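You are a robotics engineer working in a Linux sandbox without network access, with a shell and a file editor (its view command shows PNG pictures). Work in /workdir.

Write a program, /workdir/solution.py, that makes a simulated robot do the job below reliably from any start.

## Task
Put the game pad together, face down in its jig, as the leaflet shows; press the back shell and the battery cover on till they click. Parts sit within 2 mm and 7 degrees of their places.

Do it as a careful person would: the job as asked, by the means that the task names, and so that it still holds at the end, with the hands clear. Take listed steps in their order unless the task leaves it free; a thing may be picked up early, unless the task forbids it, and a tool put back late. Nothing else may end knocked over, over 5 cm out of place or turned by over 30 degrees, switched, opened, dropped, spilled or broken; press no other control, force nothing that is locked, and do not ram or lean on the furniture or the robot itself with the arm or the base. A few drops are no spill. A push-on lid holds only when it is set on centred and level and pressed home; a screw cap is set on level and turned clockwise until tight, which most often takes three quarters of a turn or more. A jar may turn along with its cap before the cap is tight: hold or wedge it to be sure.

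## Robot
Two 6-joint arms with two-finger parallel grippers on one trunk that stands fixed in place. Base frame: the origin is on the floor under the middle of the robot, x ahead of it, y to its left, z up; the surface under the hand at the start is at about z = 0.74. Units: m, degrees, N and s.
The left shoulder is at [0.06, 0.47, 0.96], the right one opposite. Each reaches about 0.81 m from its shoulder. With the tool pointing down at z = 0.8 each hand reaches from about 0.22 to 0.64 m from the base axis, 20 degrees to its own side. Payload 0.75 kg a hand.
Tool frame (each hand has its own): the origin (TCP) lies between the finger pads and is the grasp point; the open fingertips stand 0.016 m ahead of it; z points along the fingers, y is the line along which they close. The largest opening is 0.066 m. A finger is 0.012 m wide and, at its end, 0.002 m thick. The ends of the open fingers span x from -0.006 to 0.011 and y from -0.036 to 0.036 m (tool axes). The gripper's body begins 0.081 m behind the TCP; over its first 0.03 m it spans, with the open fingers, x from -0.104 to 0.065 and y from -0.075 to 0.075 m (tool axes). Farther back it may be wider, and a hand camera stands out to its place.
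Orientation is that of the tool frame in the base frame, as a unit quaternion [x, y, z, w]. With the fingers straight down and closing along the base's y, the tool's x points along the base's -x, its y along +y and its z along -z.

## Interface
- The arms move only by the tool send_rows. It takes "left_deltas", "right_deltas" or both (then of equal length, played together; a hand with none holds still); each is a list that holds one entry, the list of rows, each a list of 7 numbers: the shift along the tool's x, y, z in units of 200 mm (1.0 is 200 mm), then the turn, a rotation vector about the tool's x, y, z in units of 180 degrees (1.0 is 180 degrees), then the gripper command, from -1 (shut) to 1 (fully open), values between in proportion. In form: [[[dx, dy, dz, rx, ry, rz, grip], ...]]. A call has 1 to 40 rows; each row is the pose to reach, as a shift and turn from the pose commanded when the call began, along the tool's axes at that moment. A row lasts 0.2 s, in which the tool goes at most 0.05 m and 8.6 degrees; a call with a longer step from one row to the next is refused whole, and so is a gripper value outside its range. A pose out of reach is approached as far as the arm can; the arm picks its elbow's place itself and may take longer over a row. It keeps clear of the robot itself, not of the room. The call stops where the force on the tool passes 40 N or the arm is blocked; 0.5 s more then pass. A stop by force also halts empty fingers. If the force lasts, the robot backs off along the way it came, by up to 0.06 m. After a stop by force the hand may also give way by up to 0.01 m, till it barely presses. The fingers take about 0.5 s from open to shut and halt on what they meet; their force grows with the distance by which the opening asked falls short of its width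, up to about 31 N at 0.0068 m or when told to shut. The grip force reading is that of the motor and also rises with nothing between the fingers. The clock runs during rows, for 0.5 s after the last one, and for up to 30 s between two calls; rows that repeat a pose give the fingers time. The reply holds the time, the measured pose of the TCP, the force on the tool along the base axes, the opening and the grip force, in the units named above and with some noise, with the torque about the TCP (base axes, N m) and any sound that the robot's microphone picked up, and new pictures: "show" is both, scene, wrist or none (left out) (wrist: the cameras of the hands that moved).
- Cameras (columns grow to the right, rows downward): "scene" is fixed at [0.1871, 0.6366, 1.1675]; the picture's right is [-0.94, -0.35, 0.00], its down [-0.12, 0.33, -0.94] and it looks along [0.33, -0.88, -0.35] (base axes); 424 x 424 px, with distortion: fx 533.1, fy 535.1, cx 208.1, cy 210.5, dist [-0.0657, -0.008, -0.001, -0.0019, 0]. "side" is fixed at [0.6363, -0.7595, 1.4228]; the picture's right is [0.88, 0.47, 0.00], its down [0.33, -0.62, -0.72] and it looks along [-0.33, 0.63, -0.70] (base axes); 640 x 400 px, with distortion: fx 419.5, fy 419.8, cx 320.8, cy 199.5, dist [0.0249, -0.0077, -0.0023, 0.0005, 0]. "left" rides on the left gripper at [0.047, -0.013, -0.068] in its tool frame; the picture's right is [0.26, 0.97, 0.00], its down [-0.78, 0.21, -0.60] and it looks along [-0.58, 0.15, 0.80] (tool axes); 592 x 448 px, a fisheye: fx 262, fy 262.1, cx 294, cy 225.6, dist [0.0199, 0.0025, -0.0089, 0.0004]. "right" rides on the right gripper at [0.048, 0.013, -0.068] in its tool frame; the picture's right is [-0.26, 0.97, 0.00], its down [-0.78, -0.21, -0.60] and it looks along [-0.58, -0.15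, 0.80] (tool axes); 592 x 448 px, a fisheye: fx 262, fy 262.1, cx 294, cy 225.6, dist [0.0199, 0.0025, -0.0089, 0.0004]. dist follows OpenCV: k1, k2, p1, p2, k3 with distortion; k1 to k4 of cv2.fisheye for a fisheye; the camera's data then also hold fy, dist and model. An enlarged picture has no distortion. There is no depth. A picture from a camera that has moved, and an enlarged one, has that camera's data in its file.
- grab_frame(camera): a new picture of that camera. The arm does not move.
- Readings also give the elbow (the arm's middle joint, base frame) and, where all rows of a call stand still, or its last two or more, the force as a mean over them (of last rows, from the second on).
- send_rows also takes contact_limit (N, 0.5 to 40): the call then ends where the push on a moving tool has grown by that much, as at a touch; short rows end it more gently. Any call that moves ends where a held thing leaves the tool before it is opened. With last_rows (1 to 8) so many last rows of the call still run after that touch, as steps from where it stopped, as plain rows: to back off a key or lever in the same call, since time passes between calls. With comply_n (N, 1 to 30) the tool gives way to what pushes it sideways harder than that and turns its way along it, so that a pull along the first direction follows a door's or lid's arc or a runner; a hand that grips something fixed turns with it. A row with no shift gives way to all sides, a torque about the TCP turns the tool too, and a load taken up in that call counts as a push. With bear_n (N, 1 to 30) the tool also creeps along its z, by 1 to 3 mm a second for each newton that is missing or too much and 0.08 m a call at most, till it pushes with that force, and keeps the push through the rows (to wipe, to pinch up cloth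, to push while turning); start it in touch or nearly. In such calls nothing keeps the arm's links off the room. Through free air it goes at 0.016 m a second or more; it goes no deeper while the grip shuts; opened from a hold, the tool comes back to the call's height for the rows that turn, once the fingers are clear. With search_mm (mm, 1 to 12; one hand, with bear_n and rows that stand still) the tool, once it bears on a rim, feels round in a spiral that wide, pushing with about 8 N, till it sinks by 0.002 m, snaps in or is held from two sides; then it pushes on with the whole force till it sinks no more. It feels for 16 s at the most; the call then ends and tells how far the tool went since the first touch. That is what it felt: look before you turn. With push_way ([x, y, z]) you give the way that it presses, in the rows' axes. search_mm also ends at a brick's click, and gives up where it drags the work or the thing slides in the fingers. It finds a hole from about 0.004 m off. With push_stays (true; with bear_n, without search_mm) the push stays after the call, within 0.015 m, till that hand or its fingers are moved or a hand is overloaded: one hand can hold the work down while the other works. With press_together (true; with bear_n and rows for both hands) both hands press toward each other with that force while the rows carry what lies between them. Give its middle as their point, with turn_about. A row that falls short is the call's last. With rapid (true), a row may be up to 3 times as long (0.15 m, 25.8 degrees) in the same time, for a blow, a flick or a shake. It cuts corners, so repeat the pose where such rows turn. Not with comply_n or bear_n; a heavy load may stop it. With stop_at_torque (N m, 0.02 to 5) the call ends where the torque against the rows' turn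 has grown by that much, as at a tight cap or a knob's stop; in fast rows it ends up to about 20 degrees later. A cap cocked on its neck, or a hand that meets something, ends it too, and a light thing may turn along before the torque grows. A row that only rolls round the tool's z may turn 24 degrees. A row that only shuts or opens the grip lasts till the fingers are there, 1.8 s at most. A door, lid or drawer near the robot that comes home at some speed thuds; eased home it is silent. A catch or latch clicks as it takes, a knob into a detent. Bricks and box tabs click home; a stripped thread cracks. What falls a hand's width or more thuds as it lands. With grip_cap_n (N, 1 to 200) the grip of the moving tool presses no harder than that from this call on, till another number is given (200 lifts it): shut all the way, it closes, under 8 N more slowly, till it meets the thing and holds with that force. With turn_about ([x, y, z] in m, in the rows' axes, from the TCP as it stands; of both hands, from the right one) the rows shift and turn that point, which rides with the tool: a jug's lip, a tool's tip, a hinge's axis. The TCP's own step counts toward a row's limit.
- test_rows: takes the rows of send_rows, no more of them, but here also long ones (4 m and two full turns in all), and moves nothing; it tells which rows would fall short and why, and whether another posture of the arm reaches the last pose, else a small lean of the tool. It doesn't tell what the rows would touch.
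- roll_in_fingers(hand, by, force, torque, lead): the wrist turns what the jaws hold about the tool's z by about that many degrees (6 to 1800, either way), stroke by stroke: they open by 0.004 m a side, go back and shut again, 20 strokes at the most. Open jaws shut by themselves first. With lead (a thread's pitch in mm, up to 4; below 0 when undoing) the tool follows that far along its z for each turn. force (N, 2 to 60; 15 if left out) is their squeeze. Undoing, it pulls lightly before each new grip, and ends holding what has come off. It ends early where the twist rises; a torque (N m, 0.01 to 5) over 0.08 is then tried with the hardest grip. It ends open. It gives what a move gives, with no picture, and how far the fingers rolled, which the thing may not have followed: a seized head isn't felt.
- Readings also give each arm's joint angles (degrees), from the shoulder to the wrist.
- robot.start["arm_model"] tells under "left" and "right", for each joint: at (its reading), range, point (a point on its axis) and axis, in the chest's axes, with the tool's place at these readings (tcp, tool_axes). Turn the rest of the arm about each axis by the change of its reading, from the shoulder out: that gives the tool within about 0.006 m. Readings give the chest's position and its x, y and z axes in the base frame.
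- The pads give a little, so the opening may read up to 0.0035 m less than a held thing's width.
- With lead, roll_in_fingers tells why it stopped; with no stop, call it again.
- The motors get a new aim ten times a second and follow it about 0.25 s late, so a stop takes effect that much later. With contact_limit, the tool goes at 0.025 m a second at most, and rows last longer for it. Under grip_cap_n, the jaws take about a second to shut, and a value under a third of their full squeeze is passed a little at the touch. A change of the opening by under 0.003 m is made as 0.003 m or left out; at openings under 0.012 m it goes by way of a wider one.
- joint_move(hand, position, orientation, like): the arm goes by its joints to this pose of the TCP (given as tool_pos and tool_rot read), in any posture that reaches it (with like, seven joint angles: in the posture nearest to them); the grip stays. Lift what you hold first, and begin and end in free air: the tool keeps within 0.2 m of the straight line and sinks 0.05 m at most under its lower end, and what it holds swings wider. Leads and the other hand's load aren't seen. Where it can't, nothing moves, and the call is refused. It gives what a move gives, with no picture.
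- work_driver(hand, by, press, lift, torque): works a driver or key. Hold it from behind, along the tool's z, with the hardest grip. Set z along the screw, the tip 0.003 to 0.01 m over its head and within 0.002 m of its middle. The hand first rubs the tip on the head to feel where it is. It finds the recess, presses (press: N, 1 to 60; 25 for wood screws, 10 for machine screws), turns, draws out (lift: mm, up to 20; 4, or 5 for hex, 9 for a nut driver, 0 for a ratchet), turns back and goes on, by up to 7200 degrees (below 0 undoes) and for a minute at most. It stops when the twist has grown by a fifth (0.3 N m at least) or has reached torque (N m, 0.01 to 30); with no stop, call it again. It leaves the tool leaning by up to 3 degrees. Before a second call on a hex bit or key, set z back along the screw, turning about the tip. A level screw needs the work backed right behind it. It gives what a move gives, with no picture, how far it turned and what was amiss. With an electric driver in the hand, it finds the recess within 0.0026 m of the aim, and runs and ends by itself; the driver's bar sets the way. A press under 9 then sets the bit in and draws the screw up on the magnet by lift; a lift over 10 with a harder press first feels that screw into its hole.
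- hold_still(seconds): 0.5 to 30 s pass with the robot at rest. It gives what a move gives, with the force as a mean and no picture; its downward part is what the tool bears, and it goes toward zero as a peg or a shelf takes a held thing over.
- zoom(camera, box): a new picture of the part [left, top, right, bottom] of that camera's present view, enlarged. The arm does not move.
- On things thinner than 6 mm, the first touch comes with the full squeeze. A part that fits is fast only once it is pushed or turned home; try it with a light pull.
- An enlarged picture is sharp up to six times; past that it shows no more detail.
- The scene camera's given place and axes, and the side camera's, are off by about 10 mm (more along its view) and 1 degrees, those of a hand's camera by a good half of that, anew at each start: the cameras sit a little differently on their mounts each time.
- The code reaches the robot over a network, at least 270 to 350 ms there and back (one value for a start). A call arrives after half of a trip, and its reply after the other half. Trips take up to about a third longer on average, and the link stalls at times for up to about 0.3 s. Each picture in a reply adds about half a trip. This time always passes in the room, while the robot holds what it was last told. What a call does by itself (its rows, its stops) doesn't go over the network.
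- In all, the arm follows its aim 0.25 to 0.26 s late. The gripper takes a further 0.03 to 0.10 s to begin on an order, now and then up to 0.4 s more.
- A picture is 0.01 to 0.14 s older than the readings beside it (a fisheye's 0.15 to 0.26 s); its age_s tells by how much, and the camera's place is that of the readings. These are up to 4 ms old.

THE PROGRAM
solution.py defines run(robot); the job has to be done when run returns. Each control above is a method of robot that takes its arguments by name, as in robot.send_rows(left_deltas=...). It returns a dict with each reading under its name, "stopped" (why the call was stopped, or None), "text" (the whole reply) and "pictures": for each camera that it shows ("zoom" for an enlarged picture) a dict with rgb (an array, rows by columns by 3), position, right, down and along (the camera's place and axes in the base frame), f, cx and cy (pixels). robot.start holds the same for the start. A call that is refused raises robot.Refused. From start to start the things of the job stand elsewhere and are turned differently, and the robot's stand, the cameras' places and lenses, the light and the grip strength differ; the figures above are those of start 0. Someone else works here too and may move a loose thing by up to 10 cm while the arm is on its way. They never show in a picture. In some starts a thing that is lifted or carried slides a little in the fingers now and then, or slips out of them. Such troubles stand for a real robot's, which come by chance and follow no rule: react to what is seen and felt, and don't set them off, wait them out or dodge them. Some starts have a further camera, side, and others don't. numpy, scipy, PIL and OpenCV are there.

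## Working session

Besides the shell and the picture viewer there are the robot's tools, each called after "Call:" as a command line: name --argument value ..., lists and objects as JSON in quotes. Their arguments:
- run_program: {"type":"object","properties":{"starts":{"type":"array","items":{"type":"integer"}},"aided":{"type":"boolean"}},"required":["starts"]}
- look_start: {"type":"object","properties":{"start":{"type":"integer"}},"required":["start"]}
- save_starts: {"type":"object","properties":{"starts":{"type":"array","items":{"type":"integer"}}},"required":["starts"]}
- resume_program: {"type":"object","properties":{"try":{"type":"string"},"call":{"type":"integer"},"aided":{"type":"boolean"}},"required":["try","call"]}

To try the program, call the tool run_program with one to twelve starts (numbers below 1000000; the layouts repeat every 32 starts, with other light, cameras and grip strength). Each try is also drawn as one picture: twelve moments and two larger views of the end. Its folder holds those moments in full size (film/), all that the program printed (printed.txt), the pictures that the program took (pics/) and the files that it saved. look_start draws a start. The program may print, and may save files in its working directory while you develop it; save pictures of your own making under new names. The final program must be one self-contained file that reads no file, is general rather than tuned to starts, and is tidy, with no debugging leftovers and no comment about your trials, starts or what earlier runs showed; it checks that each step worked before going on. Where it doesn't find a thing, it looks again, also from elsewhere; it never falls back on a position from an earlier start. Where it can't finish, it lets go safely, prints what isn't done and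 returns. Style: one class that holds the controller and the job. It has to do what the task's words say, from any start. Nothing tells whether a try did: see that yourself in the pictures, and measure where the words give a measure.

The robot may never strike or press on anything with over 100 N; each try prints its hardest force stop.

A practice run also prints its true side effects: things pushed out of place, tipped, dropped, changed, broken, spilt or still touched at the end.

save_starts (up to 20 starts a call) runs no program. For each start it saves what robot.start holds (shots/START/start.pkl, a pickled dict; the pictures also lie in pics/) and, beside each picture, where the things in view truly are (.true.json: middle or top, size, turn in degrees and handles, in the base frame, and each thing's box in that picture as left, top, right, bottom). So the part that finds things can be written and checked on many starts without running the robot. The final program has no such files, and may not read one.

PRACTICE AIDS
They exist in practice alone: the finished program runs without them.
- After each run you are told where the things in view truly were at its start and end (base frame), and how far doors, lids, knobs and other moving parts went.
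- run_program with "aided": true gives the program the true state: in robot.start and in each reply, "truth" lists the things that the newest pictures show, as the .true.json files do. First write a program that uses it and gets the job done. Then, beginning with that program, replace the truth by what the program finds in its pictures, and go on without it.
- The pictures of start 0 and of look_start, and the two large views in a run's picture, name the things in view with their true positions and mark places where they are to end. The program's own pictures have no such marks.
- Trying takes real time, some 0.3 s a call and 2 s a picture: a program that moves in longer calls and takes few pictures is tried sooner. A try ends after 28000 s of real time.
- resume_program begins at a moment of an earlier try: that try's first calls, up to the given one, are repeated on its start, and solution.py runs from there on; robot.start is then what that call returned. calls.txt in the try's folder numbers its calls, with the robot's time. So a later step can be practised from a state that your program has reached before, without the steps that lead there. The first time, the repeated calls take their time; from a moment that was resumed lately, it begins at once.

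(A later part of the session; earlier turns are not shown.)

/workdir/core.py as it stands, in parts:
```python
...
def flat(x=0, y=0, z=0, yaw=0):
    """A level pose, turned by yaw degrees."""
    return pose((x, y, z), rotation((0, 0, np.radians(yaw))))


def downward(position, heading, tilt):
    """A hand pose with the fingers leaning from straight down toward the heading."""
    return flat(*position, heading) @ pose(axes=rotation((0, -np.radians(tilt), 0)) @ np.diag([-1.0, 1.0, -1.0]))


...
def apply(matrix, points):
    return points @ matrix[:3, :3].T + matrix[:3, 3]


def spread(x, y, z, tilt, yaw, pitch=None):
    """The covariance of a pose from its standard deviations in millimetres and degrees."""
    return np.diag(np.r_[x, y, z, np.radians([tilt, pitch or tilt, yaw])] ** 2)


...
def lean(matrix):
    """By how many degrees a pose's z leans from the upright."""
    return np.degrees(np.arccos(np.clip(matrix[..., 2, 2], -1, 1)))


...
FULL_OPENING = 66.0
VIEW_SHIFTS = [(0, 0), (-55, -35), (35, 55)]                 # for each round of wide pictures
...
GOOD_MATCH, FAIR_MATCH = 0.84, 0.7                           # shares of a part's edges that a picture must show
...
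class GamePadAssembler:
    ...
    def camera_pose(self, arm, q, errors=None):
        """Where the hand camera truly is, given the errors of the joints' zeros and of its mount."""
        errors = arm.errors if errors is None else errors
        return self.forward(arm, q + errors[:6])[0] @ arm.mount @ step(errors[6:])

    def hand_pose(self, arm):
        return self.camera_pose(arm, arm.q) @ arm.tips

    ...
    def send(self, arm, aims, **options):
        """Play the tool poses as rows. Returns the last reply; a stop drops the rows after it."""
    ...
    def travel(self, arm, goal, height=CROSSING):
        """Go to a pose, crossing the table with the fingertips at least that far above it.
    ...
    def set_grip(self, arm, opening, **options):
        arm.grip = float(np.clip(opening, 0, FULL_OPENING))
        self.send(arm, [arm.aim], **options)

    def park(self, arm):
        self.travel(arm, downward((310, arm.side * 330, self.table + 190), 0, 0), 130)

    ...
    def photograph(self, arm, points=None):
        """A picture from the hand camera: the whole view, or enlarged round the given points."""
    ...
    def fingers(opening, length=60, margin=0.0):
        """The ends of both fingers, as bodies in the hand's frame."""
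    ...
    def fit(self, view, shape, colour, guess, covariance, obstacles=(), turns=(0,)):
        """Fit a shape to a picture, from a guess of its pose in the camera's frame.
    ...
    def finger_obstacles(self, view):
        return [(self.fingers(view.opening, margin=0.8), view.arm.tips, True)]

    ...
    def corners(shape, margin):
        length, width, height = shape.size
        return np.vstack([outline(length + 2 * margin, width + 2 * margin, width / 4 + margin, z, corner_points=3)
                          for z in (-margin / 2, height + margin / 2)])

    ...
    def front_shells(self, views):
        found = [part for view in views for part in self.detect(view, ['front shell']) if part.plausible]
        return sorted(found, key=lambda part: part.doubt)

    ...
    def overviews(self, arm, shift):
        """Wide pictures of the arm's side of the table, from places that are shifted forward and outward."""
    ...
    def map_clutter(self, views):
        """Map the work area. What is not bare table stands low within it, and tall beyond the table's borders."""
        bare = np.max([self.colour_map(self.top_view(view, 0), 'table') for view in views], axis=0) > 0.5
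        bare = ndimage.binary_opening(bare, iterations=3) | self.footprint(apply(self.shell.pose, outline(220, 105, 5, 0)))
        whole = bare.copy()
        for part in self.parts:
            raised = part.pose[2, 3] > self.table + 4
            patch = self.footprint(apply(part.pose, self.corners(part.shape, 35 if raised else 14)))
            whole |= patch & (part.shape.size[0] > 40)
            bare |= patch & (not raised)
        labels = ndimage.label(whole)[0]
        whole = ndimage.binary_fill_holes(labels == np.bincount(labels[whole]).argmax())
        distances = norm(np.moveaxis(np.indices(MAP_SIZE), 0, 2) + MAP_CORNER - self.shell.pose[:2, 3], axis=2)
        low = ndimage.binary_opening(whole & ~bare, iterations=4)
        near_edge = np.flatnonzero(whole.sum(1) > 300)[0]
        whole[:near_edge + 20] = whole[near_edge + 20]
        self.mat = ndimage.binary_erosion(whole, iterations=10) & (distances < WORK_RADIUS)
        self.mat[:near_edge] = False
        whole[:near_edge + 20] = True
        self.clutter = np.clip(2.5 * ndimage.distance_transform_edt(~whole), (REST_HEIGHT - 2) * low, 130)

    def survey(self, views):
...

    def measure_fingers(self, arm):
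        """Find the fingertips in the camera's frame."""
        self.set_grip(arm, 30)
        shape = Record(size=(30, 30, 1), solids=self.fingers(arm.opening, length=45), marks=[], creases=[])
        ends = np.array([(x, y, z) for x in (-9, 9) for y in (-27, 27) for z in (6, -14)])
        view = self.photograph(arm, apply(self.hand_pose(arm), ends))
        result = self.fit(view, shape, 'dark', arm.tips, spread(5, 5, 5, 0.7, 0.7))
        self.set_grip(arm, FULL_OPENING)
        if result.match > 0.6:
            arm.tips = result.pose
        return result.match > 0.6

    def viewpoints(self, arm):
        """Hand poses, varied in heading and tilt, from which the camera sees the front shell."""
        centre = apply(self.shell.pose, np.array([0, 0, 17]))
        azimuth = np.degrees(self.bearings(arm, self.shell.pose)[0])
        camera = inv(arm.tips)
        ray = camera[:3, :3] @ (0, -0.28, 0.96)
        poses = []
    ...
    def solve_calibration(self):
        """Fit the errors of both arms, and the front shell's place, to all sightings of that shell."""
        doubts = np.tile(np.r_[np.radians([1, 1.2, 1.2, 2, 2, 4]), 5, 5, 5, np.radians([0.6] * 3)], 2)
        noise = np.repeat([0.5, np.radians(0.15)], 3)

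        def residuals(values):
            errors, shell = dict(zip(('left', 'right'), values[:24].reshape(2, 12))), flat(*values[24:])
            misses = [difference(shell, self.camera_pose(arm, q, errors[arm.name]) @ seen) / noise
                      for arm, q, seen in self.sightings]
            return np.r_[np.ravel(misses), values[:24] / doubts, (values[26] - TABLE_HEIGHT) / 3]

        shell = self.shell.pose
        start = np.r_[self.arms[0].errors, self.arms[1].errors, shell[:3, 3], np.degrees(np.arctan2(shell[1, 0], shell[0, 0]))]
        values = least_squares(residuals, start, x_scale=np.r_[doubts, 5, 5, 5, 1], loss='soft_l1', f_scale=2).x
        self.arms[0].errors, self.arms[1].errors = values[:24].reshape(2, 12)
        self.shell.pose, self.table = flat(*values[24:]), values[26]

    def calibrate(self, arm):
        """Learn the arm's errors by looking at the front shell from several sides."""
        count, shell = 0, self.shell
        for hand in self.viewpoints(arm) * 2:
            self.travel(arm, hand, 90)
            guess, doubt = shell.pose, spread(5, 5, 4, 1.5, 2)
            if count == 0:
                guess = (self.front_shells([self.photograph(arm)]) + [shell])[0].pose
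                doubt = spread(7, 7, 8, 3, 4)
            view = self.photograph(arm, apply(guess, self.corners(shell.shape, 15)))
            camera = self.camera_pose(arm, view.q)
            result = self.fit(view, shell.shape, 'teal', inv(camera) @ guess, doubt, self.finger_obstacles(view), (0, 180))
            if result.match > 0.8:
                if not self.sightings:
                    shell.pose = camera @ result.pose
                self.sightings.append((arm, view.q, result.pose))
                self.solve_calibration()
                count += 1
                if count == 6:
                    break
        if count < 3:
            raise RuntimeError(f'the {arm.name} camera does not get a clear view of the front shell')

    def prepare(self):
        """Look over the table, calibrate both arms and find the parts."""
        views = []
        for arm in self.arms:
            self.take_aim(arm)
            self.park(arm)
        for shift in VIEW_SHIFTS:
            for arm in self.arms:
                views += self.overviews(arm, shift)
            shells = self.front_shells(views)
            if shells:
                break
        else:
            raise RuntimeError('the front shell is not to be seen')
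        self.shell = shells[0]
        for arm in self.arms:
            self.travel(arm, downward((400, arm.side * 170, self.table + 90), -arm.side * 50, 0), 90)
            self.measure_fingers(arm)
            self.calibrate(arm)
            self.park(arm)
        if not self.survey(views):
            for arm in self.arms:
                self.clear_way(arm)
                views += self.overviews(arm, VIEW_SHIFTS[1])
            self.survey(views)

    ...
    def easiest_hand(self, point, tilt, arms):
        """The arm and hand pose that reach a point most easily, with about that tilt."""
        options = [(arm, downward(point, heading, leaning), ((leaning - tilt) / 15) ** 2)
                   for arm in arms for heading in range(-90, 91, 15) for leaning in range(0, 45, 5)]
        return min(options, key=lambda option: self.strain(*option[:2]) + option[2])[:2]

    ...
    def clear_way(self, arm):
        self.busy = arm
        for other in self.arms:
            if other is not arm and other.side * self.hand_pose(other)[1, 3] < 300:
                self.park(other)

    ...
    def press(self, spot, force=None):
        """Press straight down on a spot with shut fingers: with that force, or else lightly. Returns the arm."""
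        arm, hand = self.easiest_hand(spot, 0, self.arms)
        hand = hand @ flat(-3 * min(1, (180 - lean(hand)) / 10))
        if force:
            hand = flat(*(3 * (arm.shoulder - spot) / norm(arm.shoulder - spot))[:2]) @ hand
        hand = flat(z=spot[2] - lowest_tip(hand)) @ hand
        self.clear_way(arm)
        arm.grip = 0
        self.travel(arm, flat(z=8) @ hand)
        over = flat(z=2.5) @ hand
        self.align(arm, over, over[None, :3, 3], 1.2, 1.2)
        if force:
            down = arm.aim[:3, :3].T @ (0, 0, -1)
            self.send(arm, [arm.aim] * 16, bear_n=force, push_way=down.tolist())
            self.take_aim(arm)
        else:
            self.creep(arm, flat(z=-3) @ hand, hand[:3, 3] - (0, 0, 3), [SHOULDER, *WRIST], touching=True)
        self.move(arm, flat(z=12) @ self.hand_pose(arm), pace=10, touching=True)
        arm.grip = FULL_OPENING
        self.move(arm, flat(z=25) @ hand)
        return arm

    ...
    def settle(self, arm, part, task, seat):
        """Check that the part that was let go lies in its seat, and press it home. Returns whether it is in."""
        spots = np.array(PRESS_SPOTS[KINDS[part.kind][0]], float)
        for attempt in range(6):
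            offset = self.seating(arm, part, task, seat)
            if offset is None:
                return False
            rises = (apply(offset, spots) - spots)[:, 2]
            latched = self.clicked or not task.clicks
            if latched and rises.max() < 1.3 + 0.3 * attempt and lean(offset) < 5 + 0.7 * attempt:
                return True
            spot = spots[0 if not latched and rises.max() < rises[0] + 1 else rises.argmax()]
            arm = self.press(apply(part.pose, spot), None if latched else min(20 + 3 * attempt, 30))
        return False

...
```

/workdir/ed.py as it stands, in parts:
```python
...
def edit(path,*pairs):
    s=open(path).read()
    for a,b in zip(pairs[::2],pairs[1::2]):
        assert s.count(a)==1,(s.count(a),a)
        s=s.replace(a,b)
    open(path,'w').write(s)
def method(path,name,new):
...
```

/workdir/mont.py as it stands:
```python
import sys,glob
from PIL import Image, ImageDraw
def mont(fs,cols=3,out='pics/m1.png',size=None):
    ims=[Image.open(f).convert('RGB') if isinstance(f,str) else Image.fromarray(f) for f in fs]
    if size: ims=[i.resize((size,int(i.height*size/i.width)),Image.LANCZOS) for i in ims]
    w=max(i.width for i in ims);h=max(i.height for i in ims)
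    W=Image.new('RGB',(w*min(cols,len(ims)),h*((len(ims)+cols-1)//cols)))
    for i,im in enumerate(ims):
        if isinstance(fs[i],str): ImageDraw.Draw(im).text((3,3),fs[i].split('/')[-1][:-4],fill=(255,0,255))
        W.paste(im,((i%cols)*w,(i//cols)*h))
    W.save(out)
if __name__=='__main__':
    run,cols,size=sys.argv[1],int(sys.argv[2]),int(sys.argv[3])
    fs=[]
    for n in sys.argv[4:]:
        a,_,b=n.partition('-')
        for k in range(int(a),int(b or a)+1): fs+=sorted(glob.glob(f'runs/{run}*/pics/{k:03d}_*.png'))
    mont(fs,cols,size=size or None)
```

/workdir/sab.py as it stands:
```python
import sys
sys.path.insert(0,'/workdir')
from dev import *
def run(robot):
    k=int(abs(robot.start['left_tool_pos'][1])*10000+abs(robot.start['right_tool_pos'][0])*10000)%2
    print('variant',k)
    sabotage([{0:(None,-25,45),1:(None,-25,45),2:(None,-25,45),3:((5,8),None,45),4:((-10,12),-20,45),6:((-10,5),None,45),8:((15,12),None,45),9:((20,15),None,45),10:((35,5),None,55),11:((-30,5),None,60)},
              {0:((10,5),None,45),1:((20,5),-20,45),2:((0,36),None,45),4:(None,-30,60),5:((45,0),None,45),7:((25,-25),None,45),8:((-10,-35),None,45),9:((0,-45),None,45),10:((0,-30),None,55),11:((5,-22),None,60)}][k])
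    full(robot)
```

```bash
cd /workdir && sed -n '/===== 10/,/===== 11/p' runs/030_start43/log.txt | grep -vE "  mv|  cr|fit[0-9]|SET_GRIP [1-9]|stops so far" | cut -c1-150 | head -60;  sed -n '/===== 4/,/===== 5/p' runs/030_start34/log.txt | grep -vE "  mv|  cr|fit[0-9]|SET_GRIP [1-9]|stops so far" | cut -c1-150 | head -60; sed -n '/===== 10/,/===== 11/p' runs/030_start40/log.txt | grep -vE "  mv|  cr|fit[0-9]|SET_GRIP [1-9]|stops so far" | cut -c1-150 | head -60
```

```text
 688.8 ===== 10 battery call 292
 688.8 PLAN battery [354.5 127.6 741.1 y-38.2 t0.0] left c6.7 w41 l4.5 tilt35 off [-0. -3.] 
 696.6 EXAMINE True [355.1 128.8 741.0 y-38.1 t0.3]
 696.6 PLAN battery [355.1 128.8 741.0 y-38.1 t0.3] left c6.7 w41 l4.5 tilt35 off [-0. -3.] 
 705.9 SET_GRIP 0 -> 40.0 13.5
 708.1 HELD True 40.0 chg [-0.3   0.01  0.2  -0.22  1.47  0.01] [-127.0 -117.0 13.5 y51.4 t1.0]
 708.1 PICK_UP True
 708.1 BEST_SEAT [0.0 0.0 13.9 y180.0 t0.0]
 721.2 HELD True 40.0 chg [ 0.14 -0.04  0.2   0.18  0.12  0.06] [-0.3 -0.6 44.0 y-179.9 t0.5]
 730.6 PROBE 4 [ 1.12 -0.76  2.76] [ 0.22 -0.03 -0.1 ] 
 732.4 HELD True 40.0 chg [-0.03 -0.01  0.03 -0.01 -0.07 -0.02] [-0.8 -1.3 42.2 y-179.7 t0.4]
 744.1 PROBE 4 [-0.38 -0.13 -0.79] [-0.11 -0.08  0.32] stir2.5 [ 1.45 -0.98]
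 744.1 HELD True 40.0 chg [-0.65  0.18 -0.56 -0.91  5.25 -0.75] [-0.2 -0.3 34.3 y-179.2 t5.1]
 744.1 INSERT True
 749.0 SEATING True [ 0.29  2.06  2.2   9.39 -0.41  0.14]
 758.9 PROBE 4 [ 0.77 -0.71  3.6 ] [-0.34 -0.11 -0.06] 
 762.3 PRESS left None
 762.3 SEATING True [ 0.42  2.07  2.58  8.93  0.2  -0.5 ]
 780.8 PROBE 4 [0.68 0.9  2.96] [ 0.47 -0.25 -0.4 ] 
 784.2 PRESS right None
 784.2 SEATING True [ 0.06  2.11  2.82  9.07 -0.22 -0.32]
 804.0 PROBE 4 [ 0.98 -0.84  3.26] [-0.03 -0.29  0.16] 
 807.4 PRESS left None
 807.4 SEATING True [ 0.44  1.88  2.51  8.76  0.25 -0.48]
 825.8 PROBE 4 [0.06 0.85 3.14] [-0.05 -0.24 -0.1 ] 
 829.2 PRESS right None
 829.2 SEATING True [ 0.06  2.05  2.75  8.96 -0.28 -0.21]
 847.2 PROBE 4 [ 1.14 -1.61  4.75] [-0.05 -0.28  0.27] 
 850.6 PRESS left None
 850.6 SEATING True [ 0.36  1.82  2.45  8.62  0.29 -0.48]
 867.1 PROBE 4 [1.31 0.78 3.07] [ 0.05 -0.25  0.15] 
 870.6 PRESS right None
 870.6 PLAN battery [472.6 3.9 776.5 y90.3 t8.6] left c6.7 w25 l4.5 tilt40 off [-4.  0.] 
 882.2 SEARCH_POSE True [473.2 5.3 776.8 y-89.4 t1.3] 0.9 144
 882.2 EXAMINE True [472.5 4.1 777.1 y90.5 t9.0]
 882.2 PLAN battery [472.5 4.1 777.1 y90.5 t9.0] left c6.8 w25 l4.5 tilt40 off [-4.  0.] 
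 890.8 SET_GRIP 0 -> 24.1 14.7
 893.0 HELD True 24.1 chg [-0.    0.24  1.08  0.12 -0.02 -0.52] [-0.9 -3.1 49.4 y179.4 t9.8]
 893.0 PICK_UP True
 893.0 BEST_SEAT [0.0 0.0 13.9 y180.0 t0.0]
 896.5 HELD True 24.1 chg [ 0.24 -0.32 -0.41 -0.02  0.44 -0.05] [-0.5 0.9 44.6 y179.8 t0.4]
 907.3 PROBE 4 [ 0.49 -0.17  1.4 ] [ 0.57  0.09 -0.53] 
 909.1 HELD True 24.1 chg [-2.17  0.39  1.5  -1.17 -3.41 -0.35] [3.9 1.0 35.4 y-179.0 t3.8]
 911.7 HELD True 24.1 chg [ 2.07 -0.37 -1.95  0.85 -1.61  0.71] [1.1 0.8 43.6 y179.8 t5.2]
 926.5 PROBE 4 [ 0.09 -2.05  0.55] [ 0.15 -0.26 -0.08] stir2.5 [ 0.64 -0.22]
 928.3 HELD True 24.1 chg [-0.83  0.07 -0.7   0.16 -5.1   0.13] [2.8 0.3 36.1 y179.3 t5.3]
 931.7 HELD True 24.1 chg [ 0.48 -0.15 -0.41 -0.02 -0.61  0.38] [0.8 0.3 41.6 y179.4 t5.5]
 949.9 PROBE 4 [ 0.36  0.79 -1.67] [-0.22  0.26 -0.09] stir4 [ 0.7  -1.66]
 949.9 HELD True 24.1 chg [-2.35  0.41  1.71 -1.21  2.07 -0.65] [2.6 1.0 32.8 y-178.7 t2.6]
 949.9 INSERT True
 955.3 SEATING True [-0.78 -0.32  0.52 -0.52 -2.1   0.46]
 955.3 ===== 11 cover call 399
 389.2 ===== 4 cream button call 166
 389.2 PLAN cream button [290.4 -120.8 740.1 y-90.0 t0.0] right c3.4 w13 l7.5 tilt20 off [-1.  2.] 
 396.5 SEARCH_POSE True [290.2 -120.0 740.4 y-178.8 t0.7] 0.95 119
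 396.5 EXAMINE True [290.1 -120.0 740.4 y-91.3 t0.5]
 396.5 PLAN cream button [290.1 -120.0 740.4 y-91.3 t0.5] right c3.4 w13 l7.5 tilt20 off [-1.  2.] 
 405.5 SET_GRIP 0 -> 12.1 19.6
 407.8 HELD True 12.1 chg [-0.37 -0.07  0.34 -0.21 -0.11 -0.64] [73.6 -187.1 14.8 y-1.0 t0.4]
 407.8 PICK_UP True
 407.8 BEST_SEAT [42.0 12.0 7.4 y75.0 t0.0]
 415.5 HELD True 12.1 chg [ 0.5   0.07 -0.63 -0.17  0.28  0.13] [44.2 10.0 22.2 y75.0 t0.6]
 423.9 PROBE 4 [1.43 0.75 3.2 ] [ 0.42 -0.17 -0.06] 
 425.7 HELD True 12.1 chg [ 0.07  0.01 -0.1   0.15  0.29  0.4 ] [42.5 12.3 22.1 y74.6 t0.2]
 440.6 PROBE 4 [-0.63 -1.31 -2.39] [0.03 0.5  0.1 ] stir2.5 [1.85 0.98]
 442.4 HELD True 12.1 chg [-0.57 -0.08  0.24  0.43 -5.9   0.17] [41.8 12.7 9.8 y74.8 t5.8]
 442.4 INSERT True
 447.2 SEATING True [ 0.17  0.05  2.07  7.43 -3.59 -0.64]
 459.2 PROBE 4 [0.62 0.65 1.95] [ 0.06 -0.35 -0.19] 
 462.7 PRESS right None
 462.7 SEATING True [-0.07  0.37  1.93  7.23 -4.1  -0.76]
 470.5 PROBE 4 [0.41 0.59 2.04] [ 0.23 -0.13 -0.1 ] 
 473.9 PRESS right None
 473.9 SEATING True [-0.06  0.44  1.71  7.06 -3.58 -0.81]
 483.1 PROBE 4 [0.92 0.31 2.4 ] [ 0.03 -0.21 -0.17] 
 486.5 PRESS right None
 486.5 SEATING True [-0.22  0.29  1.87  6.44 -3.29 -0.83]
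 494.0 PROBE 4 [0.36 0.6  2.29] [ 0.01 -0.26  0.22] 
 497.5 PRESS right None
 497.5 SEATING True [-0.21  0.28  1.56  3.01 -3.13 -0.37]
 497.5 ===== 5 cream button call 217
 739.3 ===== 10 battery call 308
 739.3 PLAN battery [364.6 152.8 740.2 y22.6 t0.0] left c12.7 w25 l4.5 tilt40 off [4. 0.] 
 752.2 EXAMINE True [363.3 151.8 740.4 y22.4 t0.1]
 752.2 PLAN battery [363.3 151.8 740.4 y22.4 t0.1] left c12.7 w25 l4.5 tilt40 off [4. 0.] 
 762.2 SET_GRIP 0 -> 24.1 14.7
 764.5 HELD True 24.1 chg [-0.33  0.    0.36 -0.16  0.01 -0.05] [-152.5 -163.9 13.2 y113.2 t0.2]
 764.5 PICK_UP True
 764.5 BEST_SEAT [0.0 0.0 13.9 y0.0 t0.0]
 777.2 HELD True 24.1 chg [ 0.25 -0.13 -0.12  0.22  0.24 -0.13] [-1.1 0.5 42.7 y0.1 t0.7]
 784.4 PROBE 4 [ 0.25 -0.09  3.96] [ 0.47  0.29 -0.11] 
 786.2 HELD True 24.1 chg [-0.04  0.05  0.12  0.03 -0.08 -0.02] [1.0 -0.3 40.8 y-0.3 t0.1]
 799.4 PROBE 4 [ 0.22 -1.54  0.65] [0.14 0.31 0.11] stir2.5 [ 0.33 -0.12]
 799.4 HELD True 24.1 chg [-1.56  0.23  0.38 -0.63 -5.11 -0.48] [3.6 0.3 34.8 y0.4 t4.9]
 802.2 HELD True 24.1 chg [ 1.13 -0.29 -1.    0.69 -0.78  0.35] [1.0 0.9 43.7 y-0.2 t6.1]
 821.5 PROBE 4 [ 0.03 -0.09  0.76] [ 0.56  0.26 -0.18] stir4 [ 0.48 -1.2 ]
 821.5 HELD True 24.1 chg [-1.68  0.3   0.38 -1.16 -4.46 -0.09] [2.3 0.4 35.0 y0.4 t4.3]
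 824.4 HELD True 24.1 chg [ 1.22 -0.17 -0.84  0.69 -1.34  0.18] [0.7 -0.4 40.9 y-0.2 t5.9]
 840.0 PROBE 4 [ 0.16 -0.41  0.53] [ 0.44  0.03 -0.05] stir4 [ 0.5  -1.26]
 840.0 HELD True 24.1 chg [-0.9   0.05 -0.31 -0.88 -5.14  0.02] [1.6 0.2 34.8 y0.2 t5.2]
 842.8 HELD True 24.1 chg [-0.13 -0.03  0.02  0.07  0.17 -0.1 ] [-0.1 -0.9 37.9 y0.4 t4.8]
 842.8 BEST_SEAT None
 842.8 INSERT False
 851.5 HELD True 24.1 chg [ 0.6   0.02 -0.24  0.1  -0.75  0.38] [-1.7 -96.4 9.3 y45.2 t0.6]
 859.5 LAY_DOWN
 859.5 PLAN battery [430.0 0.0 740.2 y-45.0 t0.0] right c14.2 w41 l4.5 tilt35 off [0. 3.] 
 871.1 EXAMINE True [430.7 0.6 740.3 y-44.5 t0.4]
 871.1 PLAN battery [430.7 0.6 740.3 y-44.5 t0.4] right c14.3 w41 l4.5 tilt35 off [0. 3.] 
 881.1 SET_GRIP 0 -> 40.0 13.7
 883.4 HELD True 40.0 chg [-0.22 -0.04 -0.04  0.55 -0.49  0.53] [-2.9 -94.9 15.2 y44.8 t0.6]
 883.4 PICK_UP True
 883.4 BEST_SEAT [0.0 0.0 13.9 y0.0 t0.0]
 889.4 HELD True 40.0 chg [ 0.04  0.03  0.13 -0.38  0.06 -0.1 ] [0.3 -1.2 42.2 y0.2 t0.7]
 904.2 PROBE 4 [-0.02 -0.17 -0.72] [-0.3   0.37  0.39] 
 904.2 HELD True 40.0 chg [-0.77  0.25 -0.77 -0.92  7.84 -0.85] [0.4 -0.6 34.9 y1.1 t8.3]
 904.2 INSERT True
 909.1 SEATING True [ 0.16  0.08  0.39  0.3  -0.05 -0.09]
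 909.1 ===== 11 cover call 377
```

```bash
cd /workdir && sed -n '/===== 4/,/===== 5/p' runs/030_start34/log.txt | grep -E "fit[0-9]|SEATING" | tail -22 | cut -c1-150
```

```text
 425.7 fit119 v64 front shell m0.97 t0.80 d [0.49 0.27 0.26] [0.05 0.01 0.08]
 442.4 fit120 v65 button m0.98 t0.62 d [-0.27  1.48 -0.24] [ 5.79  1.17 -0.3 ]
 447.2 fit121 v66 front shell m0.93 t0.95 d [0.2  0.2  0.21] [0.04 0.03 0.  ]
 447.2 fit122 v66 button m0.96 t1.00 d [ 0.07 -0.02  2.03] [ 6.85 -2.97 -0.14]
 447.2 fit123 v66 button m1.00 t1.00 d [-0.16 -0.51 -0.04] [ 1.8  -4.7  -0.17]
 447.2 SEATING True [ 0.17  0.05  2.07  7.43 -3.59 -0.64]
 462.7 fit124 v67 front shell m0.97 t1.00 d [0.35 0.06 0.25] [-0.02 -0.01  0.  ]
 462.7 fit125 v67 button m0.86 t1.00 d [-0.16 -0.31  1.85] [ 2.52 -3.19  0.14]
 462.7 fit126 v67 button m1.00 t1.00 d [-0.35  0.14 -0.09] [-0.26 -0.47 -0.09]
 462.7 SEATING True [-0.07  0.37  1.93  7.23 -4.1  -0.76]
 473.9 fit127 v68 front shell m0.97 t1.00 d [ 0.53 -0.28  0.26] [-0.03  0.03  0.01]
 473.9 fit128 v68 button m0.87 t1.00 d [-0.12 -0.27  1.59] [ 2.02 -2.8   0.  ]
 473.9 fit129 v68 button m1.00 t1.00 d [-0.27 -0.23 -0.2 ] [-0.14  0.54 -0.07]
 473.9 SEATING True [-0.06  0.44  1.71  7.06 -3.58 -0.81]
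 486.5 fit130 v69 front shell m0.96 t1.00 d [0.43 0.21 0.18] [-0.02  0.02 -0.03]
 486.5 fit131 v69 button m0.91 t1.00 d [-0.11 -0.27  1.65] [ 2.07 -3.3  -0.31]
 486.5 fit132 v69 button m0.99 t1.00 d [0.26 0.07 0.07] [-0.63  0.27 -0.06]
 486.5 SEATING True [-0.22  0.29  1.87  6.44 -3.29 -0.83]
 497.5 fit133 v70 front shell m0.96 t1.00 d [ 0.51 -0.    0.04] [-0.02 -0.01  0.01]
 497.5 fit134 v70 button m0.99 t1.00 d [-0.21  0.28  1.56] [ 3.01 -3.13 -0.37]
 497.5 fit135 v70 button m0.99 t1.00 d [-0.17 -0.06 -0.4 ] [-2.88  0.14 -0.41]
 497.5 SEATING True [-0.21  0.28  1.56  3.01 -3.13 -0.37]
```

```bash
cd /workdir && python -c "
from mont import mont
r='runs/030_start34/'
mont([r+'f/%03d.jpg'%i for i in (120,123,132,135)],4,size=480)"
```

```text
(no output)
```

View /workdir/pics/m1.png

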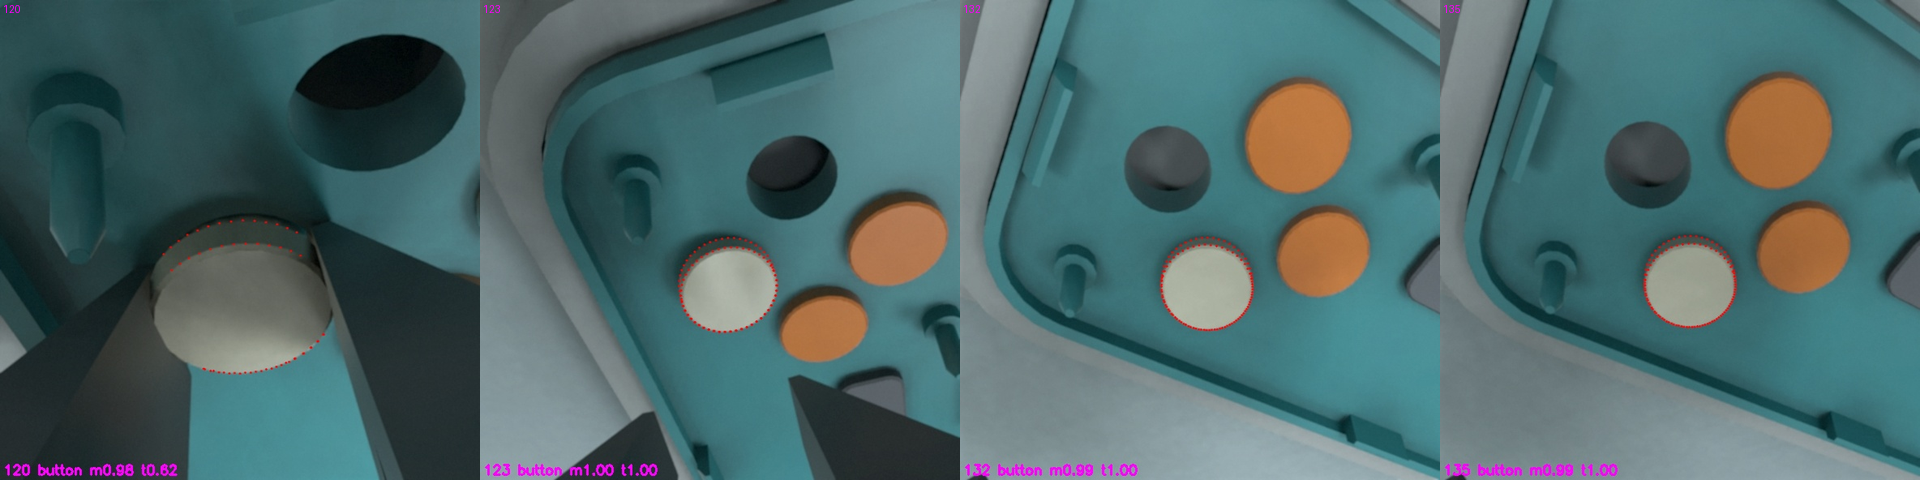

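```bash
cd /workdir && cp core.py old/core_030.py && cat ed.py && cat > e1.py <<'E'
from ed import *
P='core.py'
method(P,'measure_fingers','''    def measure_fingers(self, arm):
        """Find the fingertips in the camera's frame, which also tells where the camera truly sits."""
        self.set_grip(arm, 30)
        shape = Record(size=(30, 30, 1), solids=self.fingers(arm.opening, length=45), marks=[], creases=[])
        ends = np.array([(x, y, z) for x in (-9, 9) for y in (-27, 27) for z in (6, -14)])
        results = []
        for x, y in [(400, 170), (340, 90), (420, 60), (330, 230)]:
            self.travel(arm, downward((x, arm.side * y, self.table + 110), -arm.side * 50, 0), 110)
            view = self.photograph(arm, apply(self.hand_pose(arm), ends))
            results += [self.fit(view, shape, 'dark', flat(z=depth) @ arm.tips, spread(9, 9, 9, 0.8, 0.8)) for depth in (0, 12, -12)]
            best = max(results, key=lambda result: result.support)
            if best.match > 0.95:
                break
        if best.match < FAIR_MATCH:
            raise RuntimeError(f'the {arm.name} camera does not get a clear view of its fingers')
        arm.mount, arm.tips = arm.mount @ arm.tips @ inv(best.pose), best.pose
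        self.set_grip(arm, FULL_OPENING)
''')
edit(P,"np.radians([1, 1.2, 1.2, 2, 2, 4]), 5, 5, 5, np.radians([0.6] * 3)]","np.radians([1, 1.2, 1.2, 2.5, 2, 3]), 1.5, 1.5, 1.5, np.radians([0.4] * 3)]")
method(P,'calibrate','''    def calibrate(self, arm):
        """Learn the arm's errors by looking at the front shell from several sides."""
        count, shell = 0, self.shell
        near, far = spread(5, 5, 5, 1.5, 2), spread(20, 20, 25, 4, 5)
        for hand in self.viewpoints(arm) * 2:
            self.travel(arm, hand, 90)
            guess = shell.pose if count else (self.front_shells([self.photograph(arm)]) + [shell])[0].pose
            view = self.photograph(arm, apply(guess, self.corners(shell.shape, 15)))
            camera = self.camera_pose(arm, view.q)
            results = (self.fit(view, shell.shape, 'teal', inv(camera) @ guess @ flat(z=rise, yaw=turn), doubt,
                                self.finger_obstacles(view), (0, 180))
                       for doubt, rise, turn in [(near, 0, 0), (far, 0, 0), (far, 0, 180), (far, -15, 0), (far, 15, 180)])
            result = next((result for result in results if result.match > 0.8), None)
            if result:
                if not self.sightings:
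                    shell.pose = camera @ result.pose
                self.sightings.append((arm, view.q, result.pose))
                self.solve_calibration()
                count += 1
                if count == 6:
                    break
        if count < 3:
            raise RuntimeError(f'the {arm.name} camera does not get a clear view of the front shell')
''')
edit(P,'''            for arm in self.arms:
                views += self.overviews(arm, shift)
            shells''','''            for arm in self.arms:
                self.clear_way(arm)
                views += self.overviews(arm, shift)
                if shift is VIEW_SHIFTS[0]:
                    self.measure_fingers(arm)
            shells''','''            self.travel(arm, downward((400, arm.side * 170, self.table + 90), -arm.side * 50, 0), 90)
            self.measure_fingers(arm)
            self.calibrate(arm)
            self.park(arm)
''','''            self.clear_way(arm)
            self.calibrate(arm)
''',
'''        if force:
            hand = flat(*(3 * (arm.shoulder - spot) / norm(arm.shoulder - spot))[:2]) @ hand
''','',
'''            down = arm.aim[:3, :3].T @ (0, 0, -1)
            self.send(arm, [arm.aim] * 16, bear_n=force, push_way=down.tolist())
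''','''            outward = (spot - arm.shoulder) / norm(spot - arm.shoulder)
            way = outward * outward[2] - (0, 0, 1)
            self.send(arm, [arm.aim] * 16, bear_n=force, push_way=(way / norm(way) @ arm.aim[:3, :3]).tolist())
''',
'''        """Press straight down on a spot with shut fingers: with that force, or else lightly. Returns the arm."""
''','''        """Press down on a spot with shut fingers: with that force, or else lightly. Returns the arm.

        The shoulder is the softest joint, so the force is upright when the aim swings round the shoulder.
        """
''',
'''        options = [(arm, downward(point, heading, leaning), ((leaning - tilt) / 15) ** 2)
''','''        options = [(arm, downward(point, heading, leaning), ((leaning - tilt) / 15) ** 2 + (arm is not self.busy))
''',
'''            if offset is None:
                return False
            rises''','''            if offset is None or not task.clicks and norm(offset[:2, 3]) > 1.5 and lean(offset) > 6 and attempt:
                return False
            rises''','min(20 + 3 * attempt, 30)','min(22 + 3 * attempt, 30)',
'''        self.mat[:near_edge] = False
''','''        self.mat[:near_edge] = False
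        labels = ndimage.label(self.mat)[0]
        self.mat = labels == np.bincount(labels[self.mat]).argmax()
''')
E
python e1.py && python -c "import core"; sed -n '/def prepare/,/planning/p' core.py
```

```text
import sys
def edit(path,*pairs):
    s=open(path).read()
    for a,b in zip(pairs[::2],pairs[1::2]):
        assert s.count(a)==1,(s.count(a),a)
        s=s.replace(a,b)
    open(path,'w').write(s)
def method(path,name,new):
    import re
    s=open(path).read()
    m=re.search(r'(    @staticmethod\n)?    def '+name+r'\(.*?(?=\n\n    (def |@|# --)|\n\n\n|\Z)',s,re.S)
    assert m,name
    s=s[:m.start()]+new.strip('\n')+s[m.end():]
    s=s.replace('\n\n\n\n    ','\n\n    ')
    open(path,'w').write(s.rstrip('\n')+'\n')
    def prepare(self):
        """Look over the table, calibrate both arms and find the parts."""
        views = []
        for arm in self.arms:
            self.take_aim(arm)
            self.park(arm)
        for shift in VIEW_SHIFTS:
            for arm in self.arms:
                self.clear_way(arm)
                views += self.overviews(arm, shift)
                if shift is VIEW_SHIFTS[0]:
                    self.measure_fingers(arm)
            shells = self.front_shells(views)
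            if shells:
                break
        else:
            raise RuntimeError('the front shell is not to be seen')
        self.shell = shells[0]
        for arm in self.arms:
            self.clear_way(arm)
            self.calibrate(arm)
        if not self.survey(views):
            for arm in self.arms:
                self.clear_way(arm)
                views += self.overviews(arm, VIEW_SHIFTS[1])
            self.survey(views)

    # ------------------------------------------------------------------------ planning
```

```bash
cd /workdir && cp sab.py solution.py && du -sh runs && df -h . | tail -1 && rm -rf runs/02[0-6]* runs/031* runs/032*
```

```text
15G	runs
/dev/vda        252G   17G   65G  20% /
```

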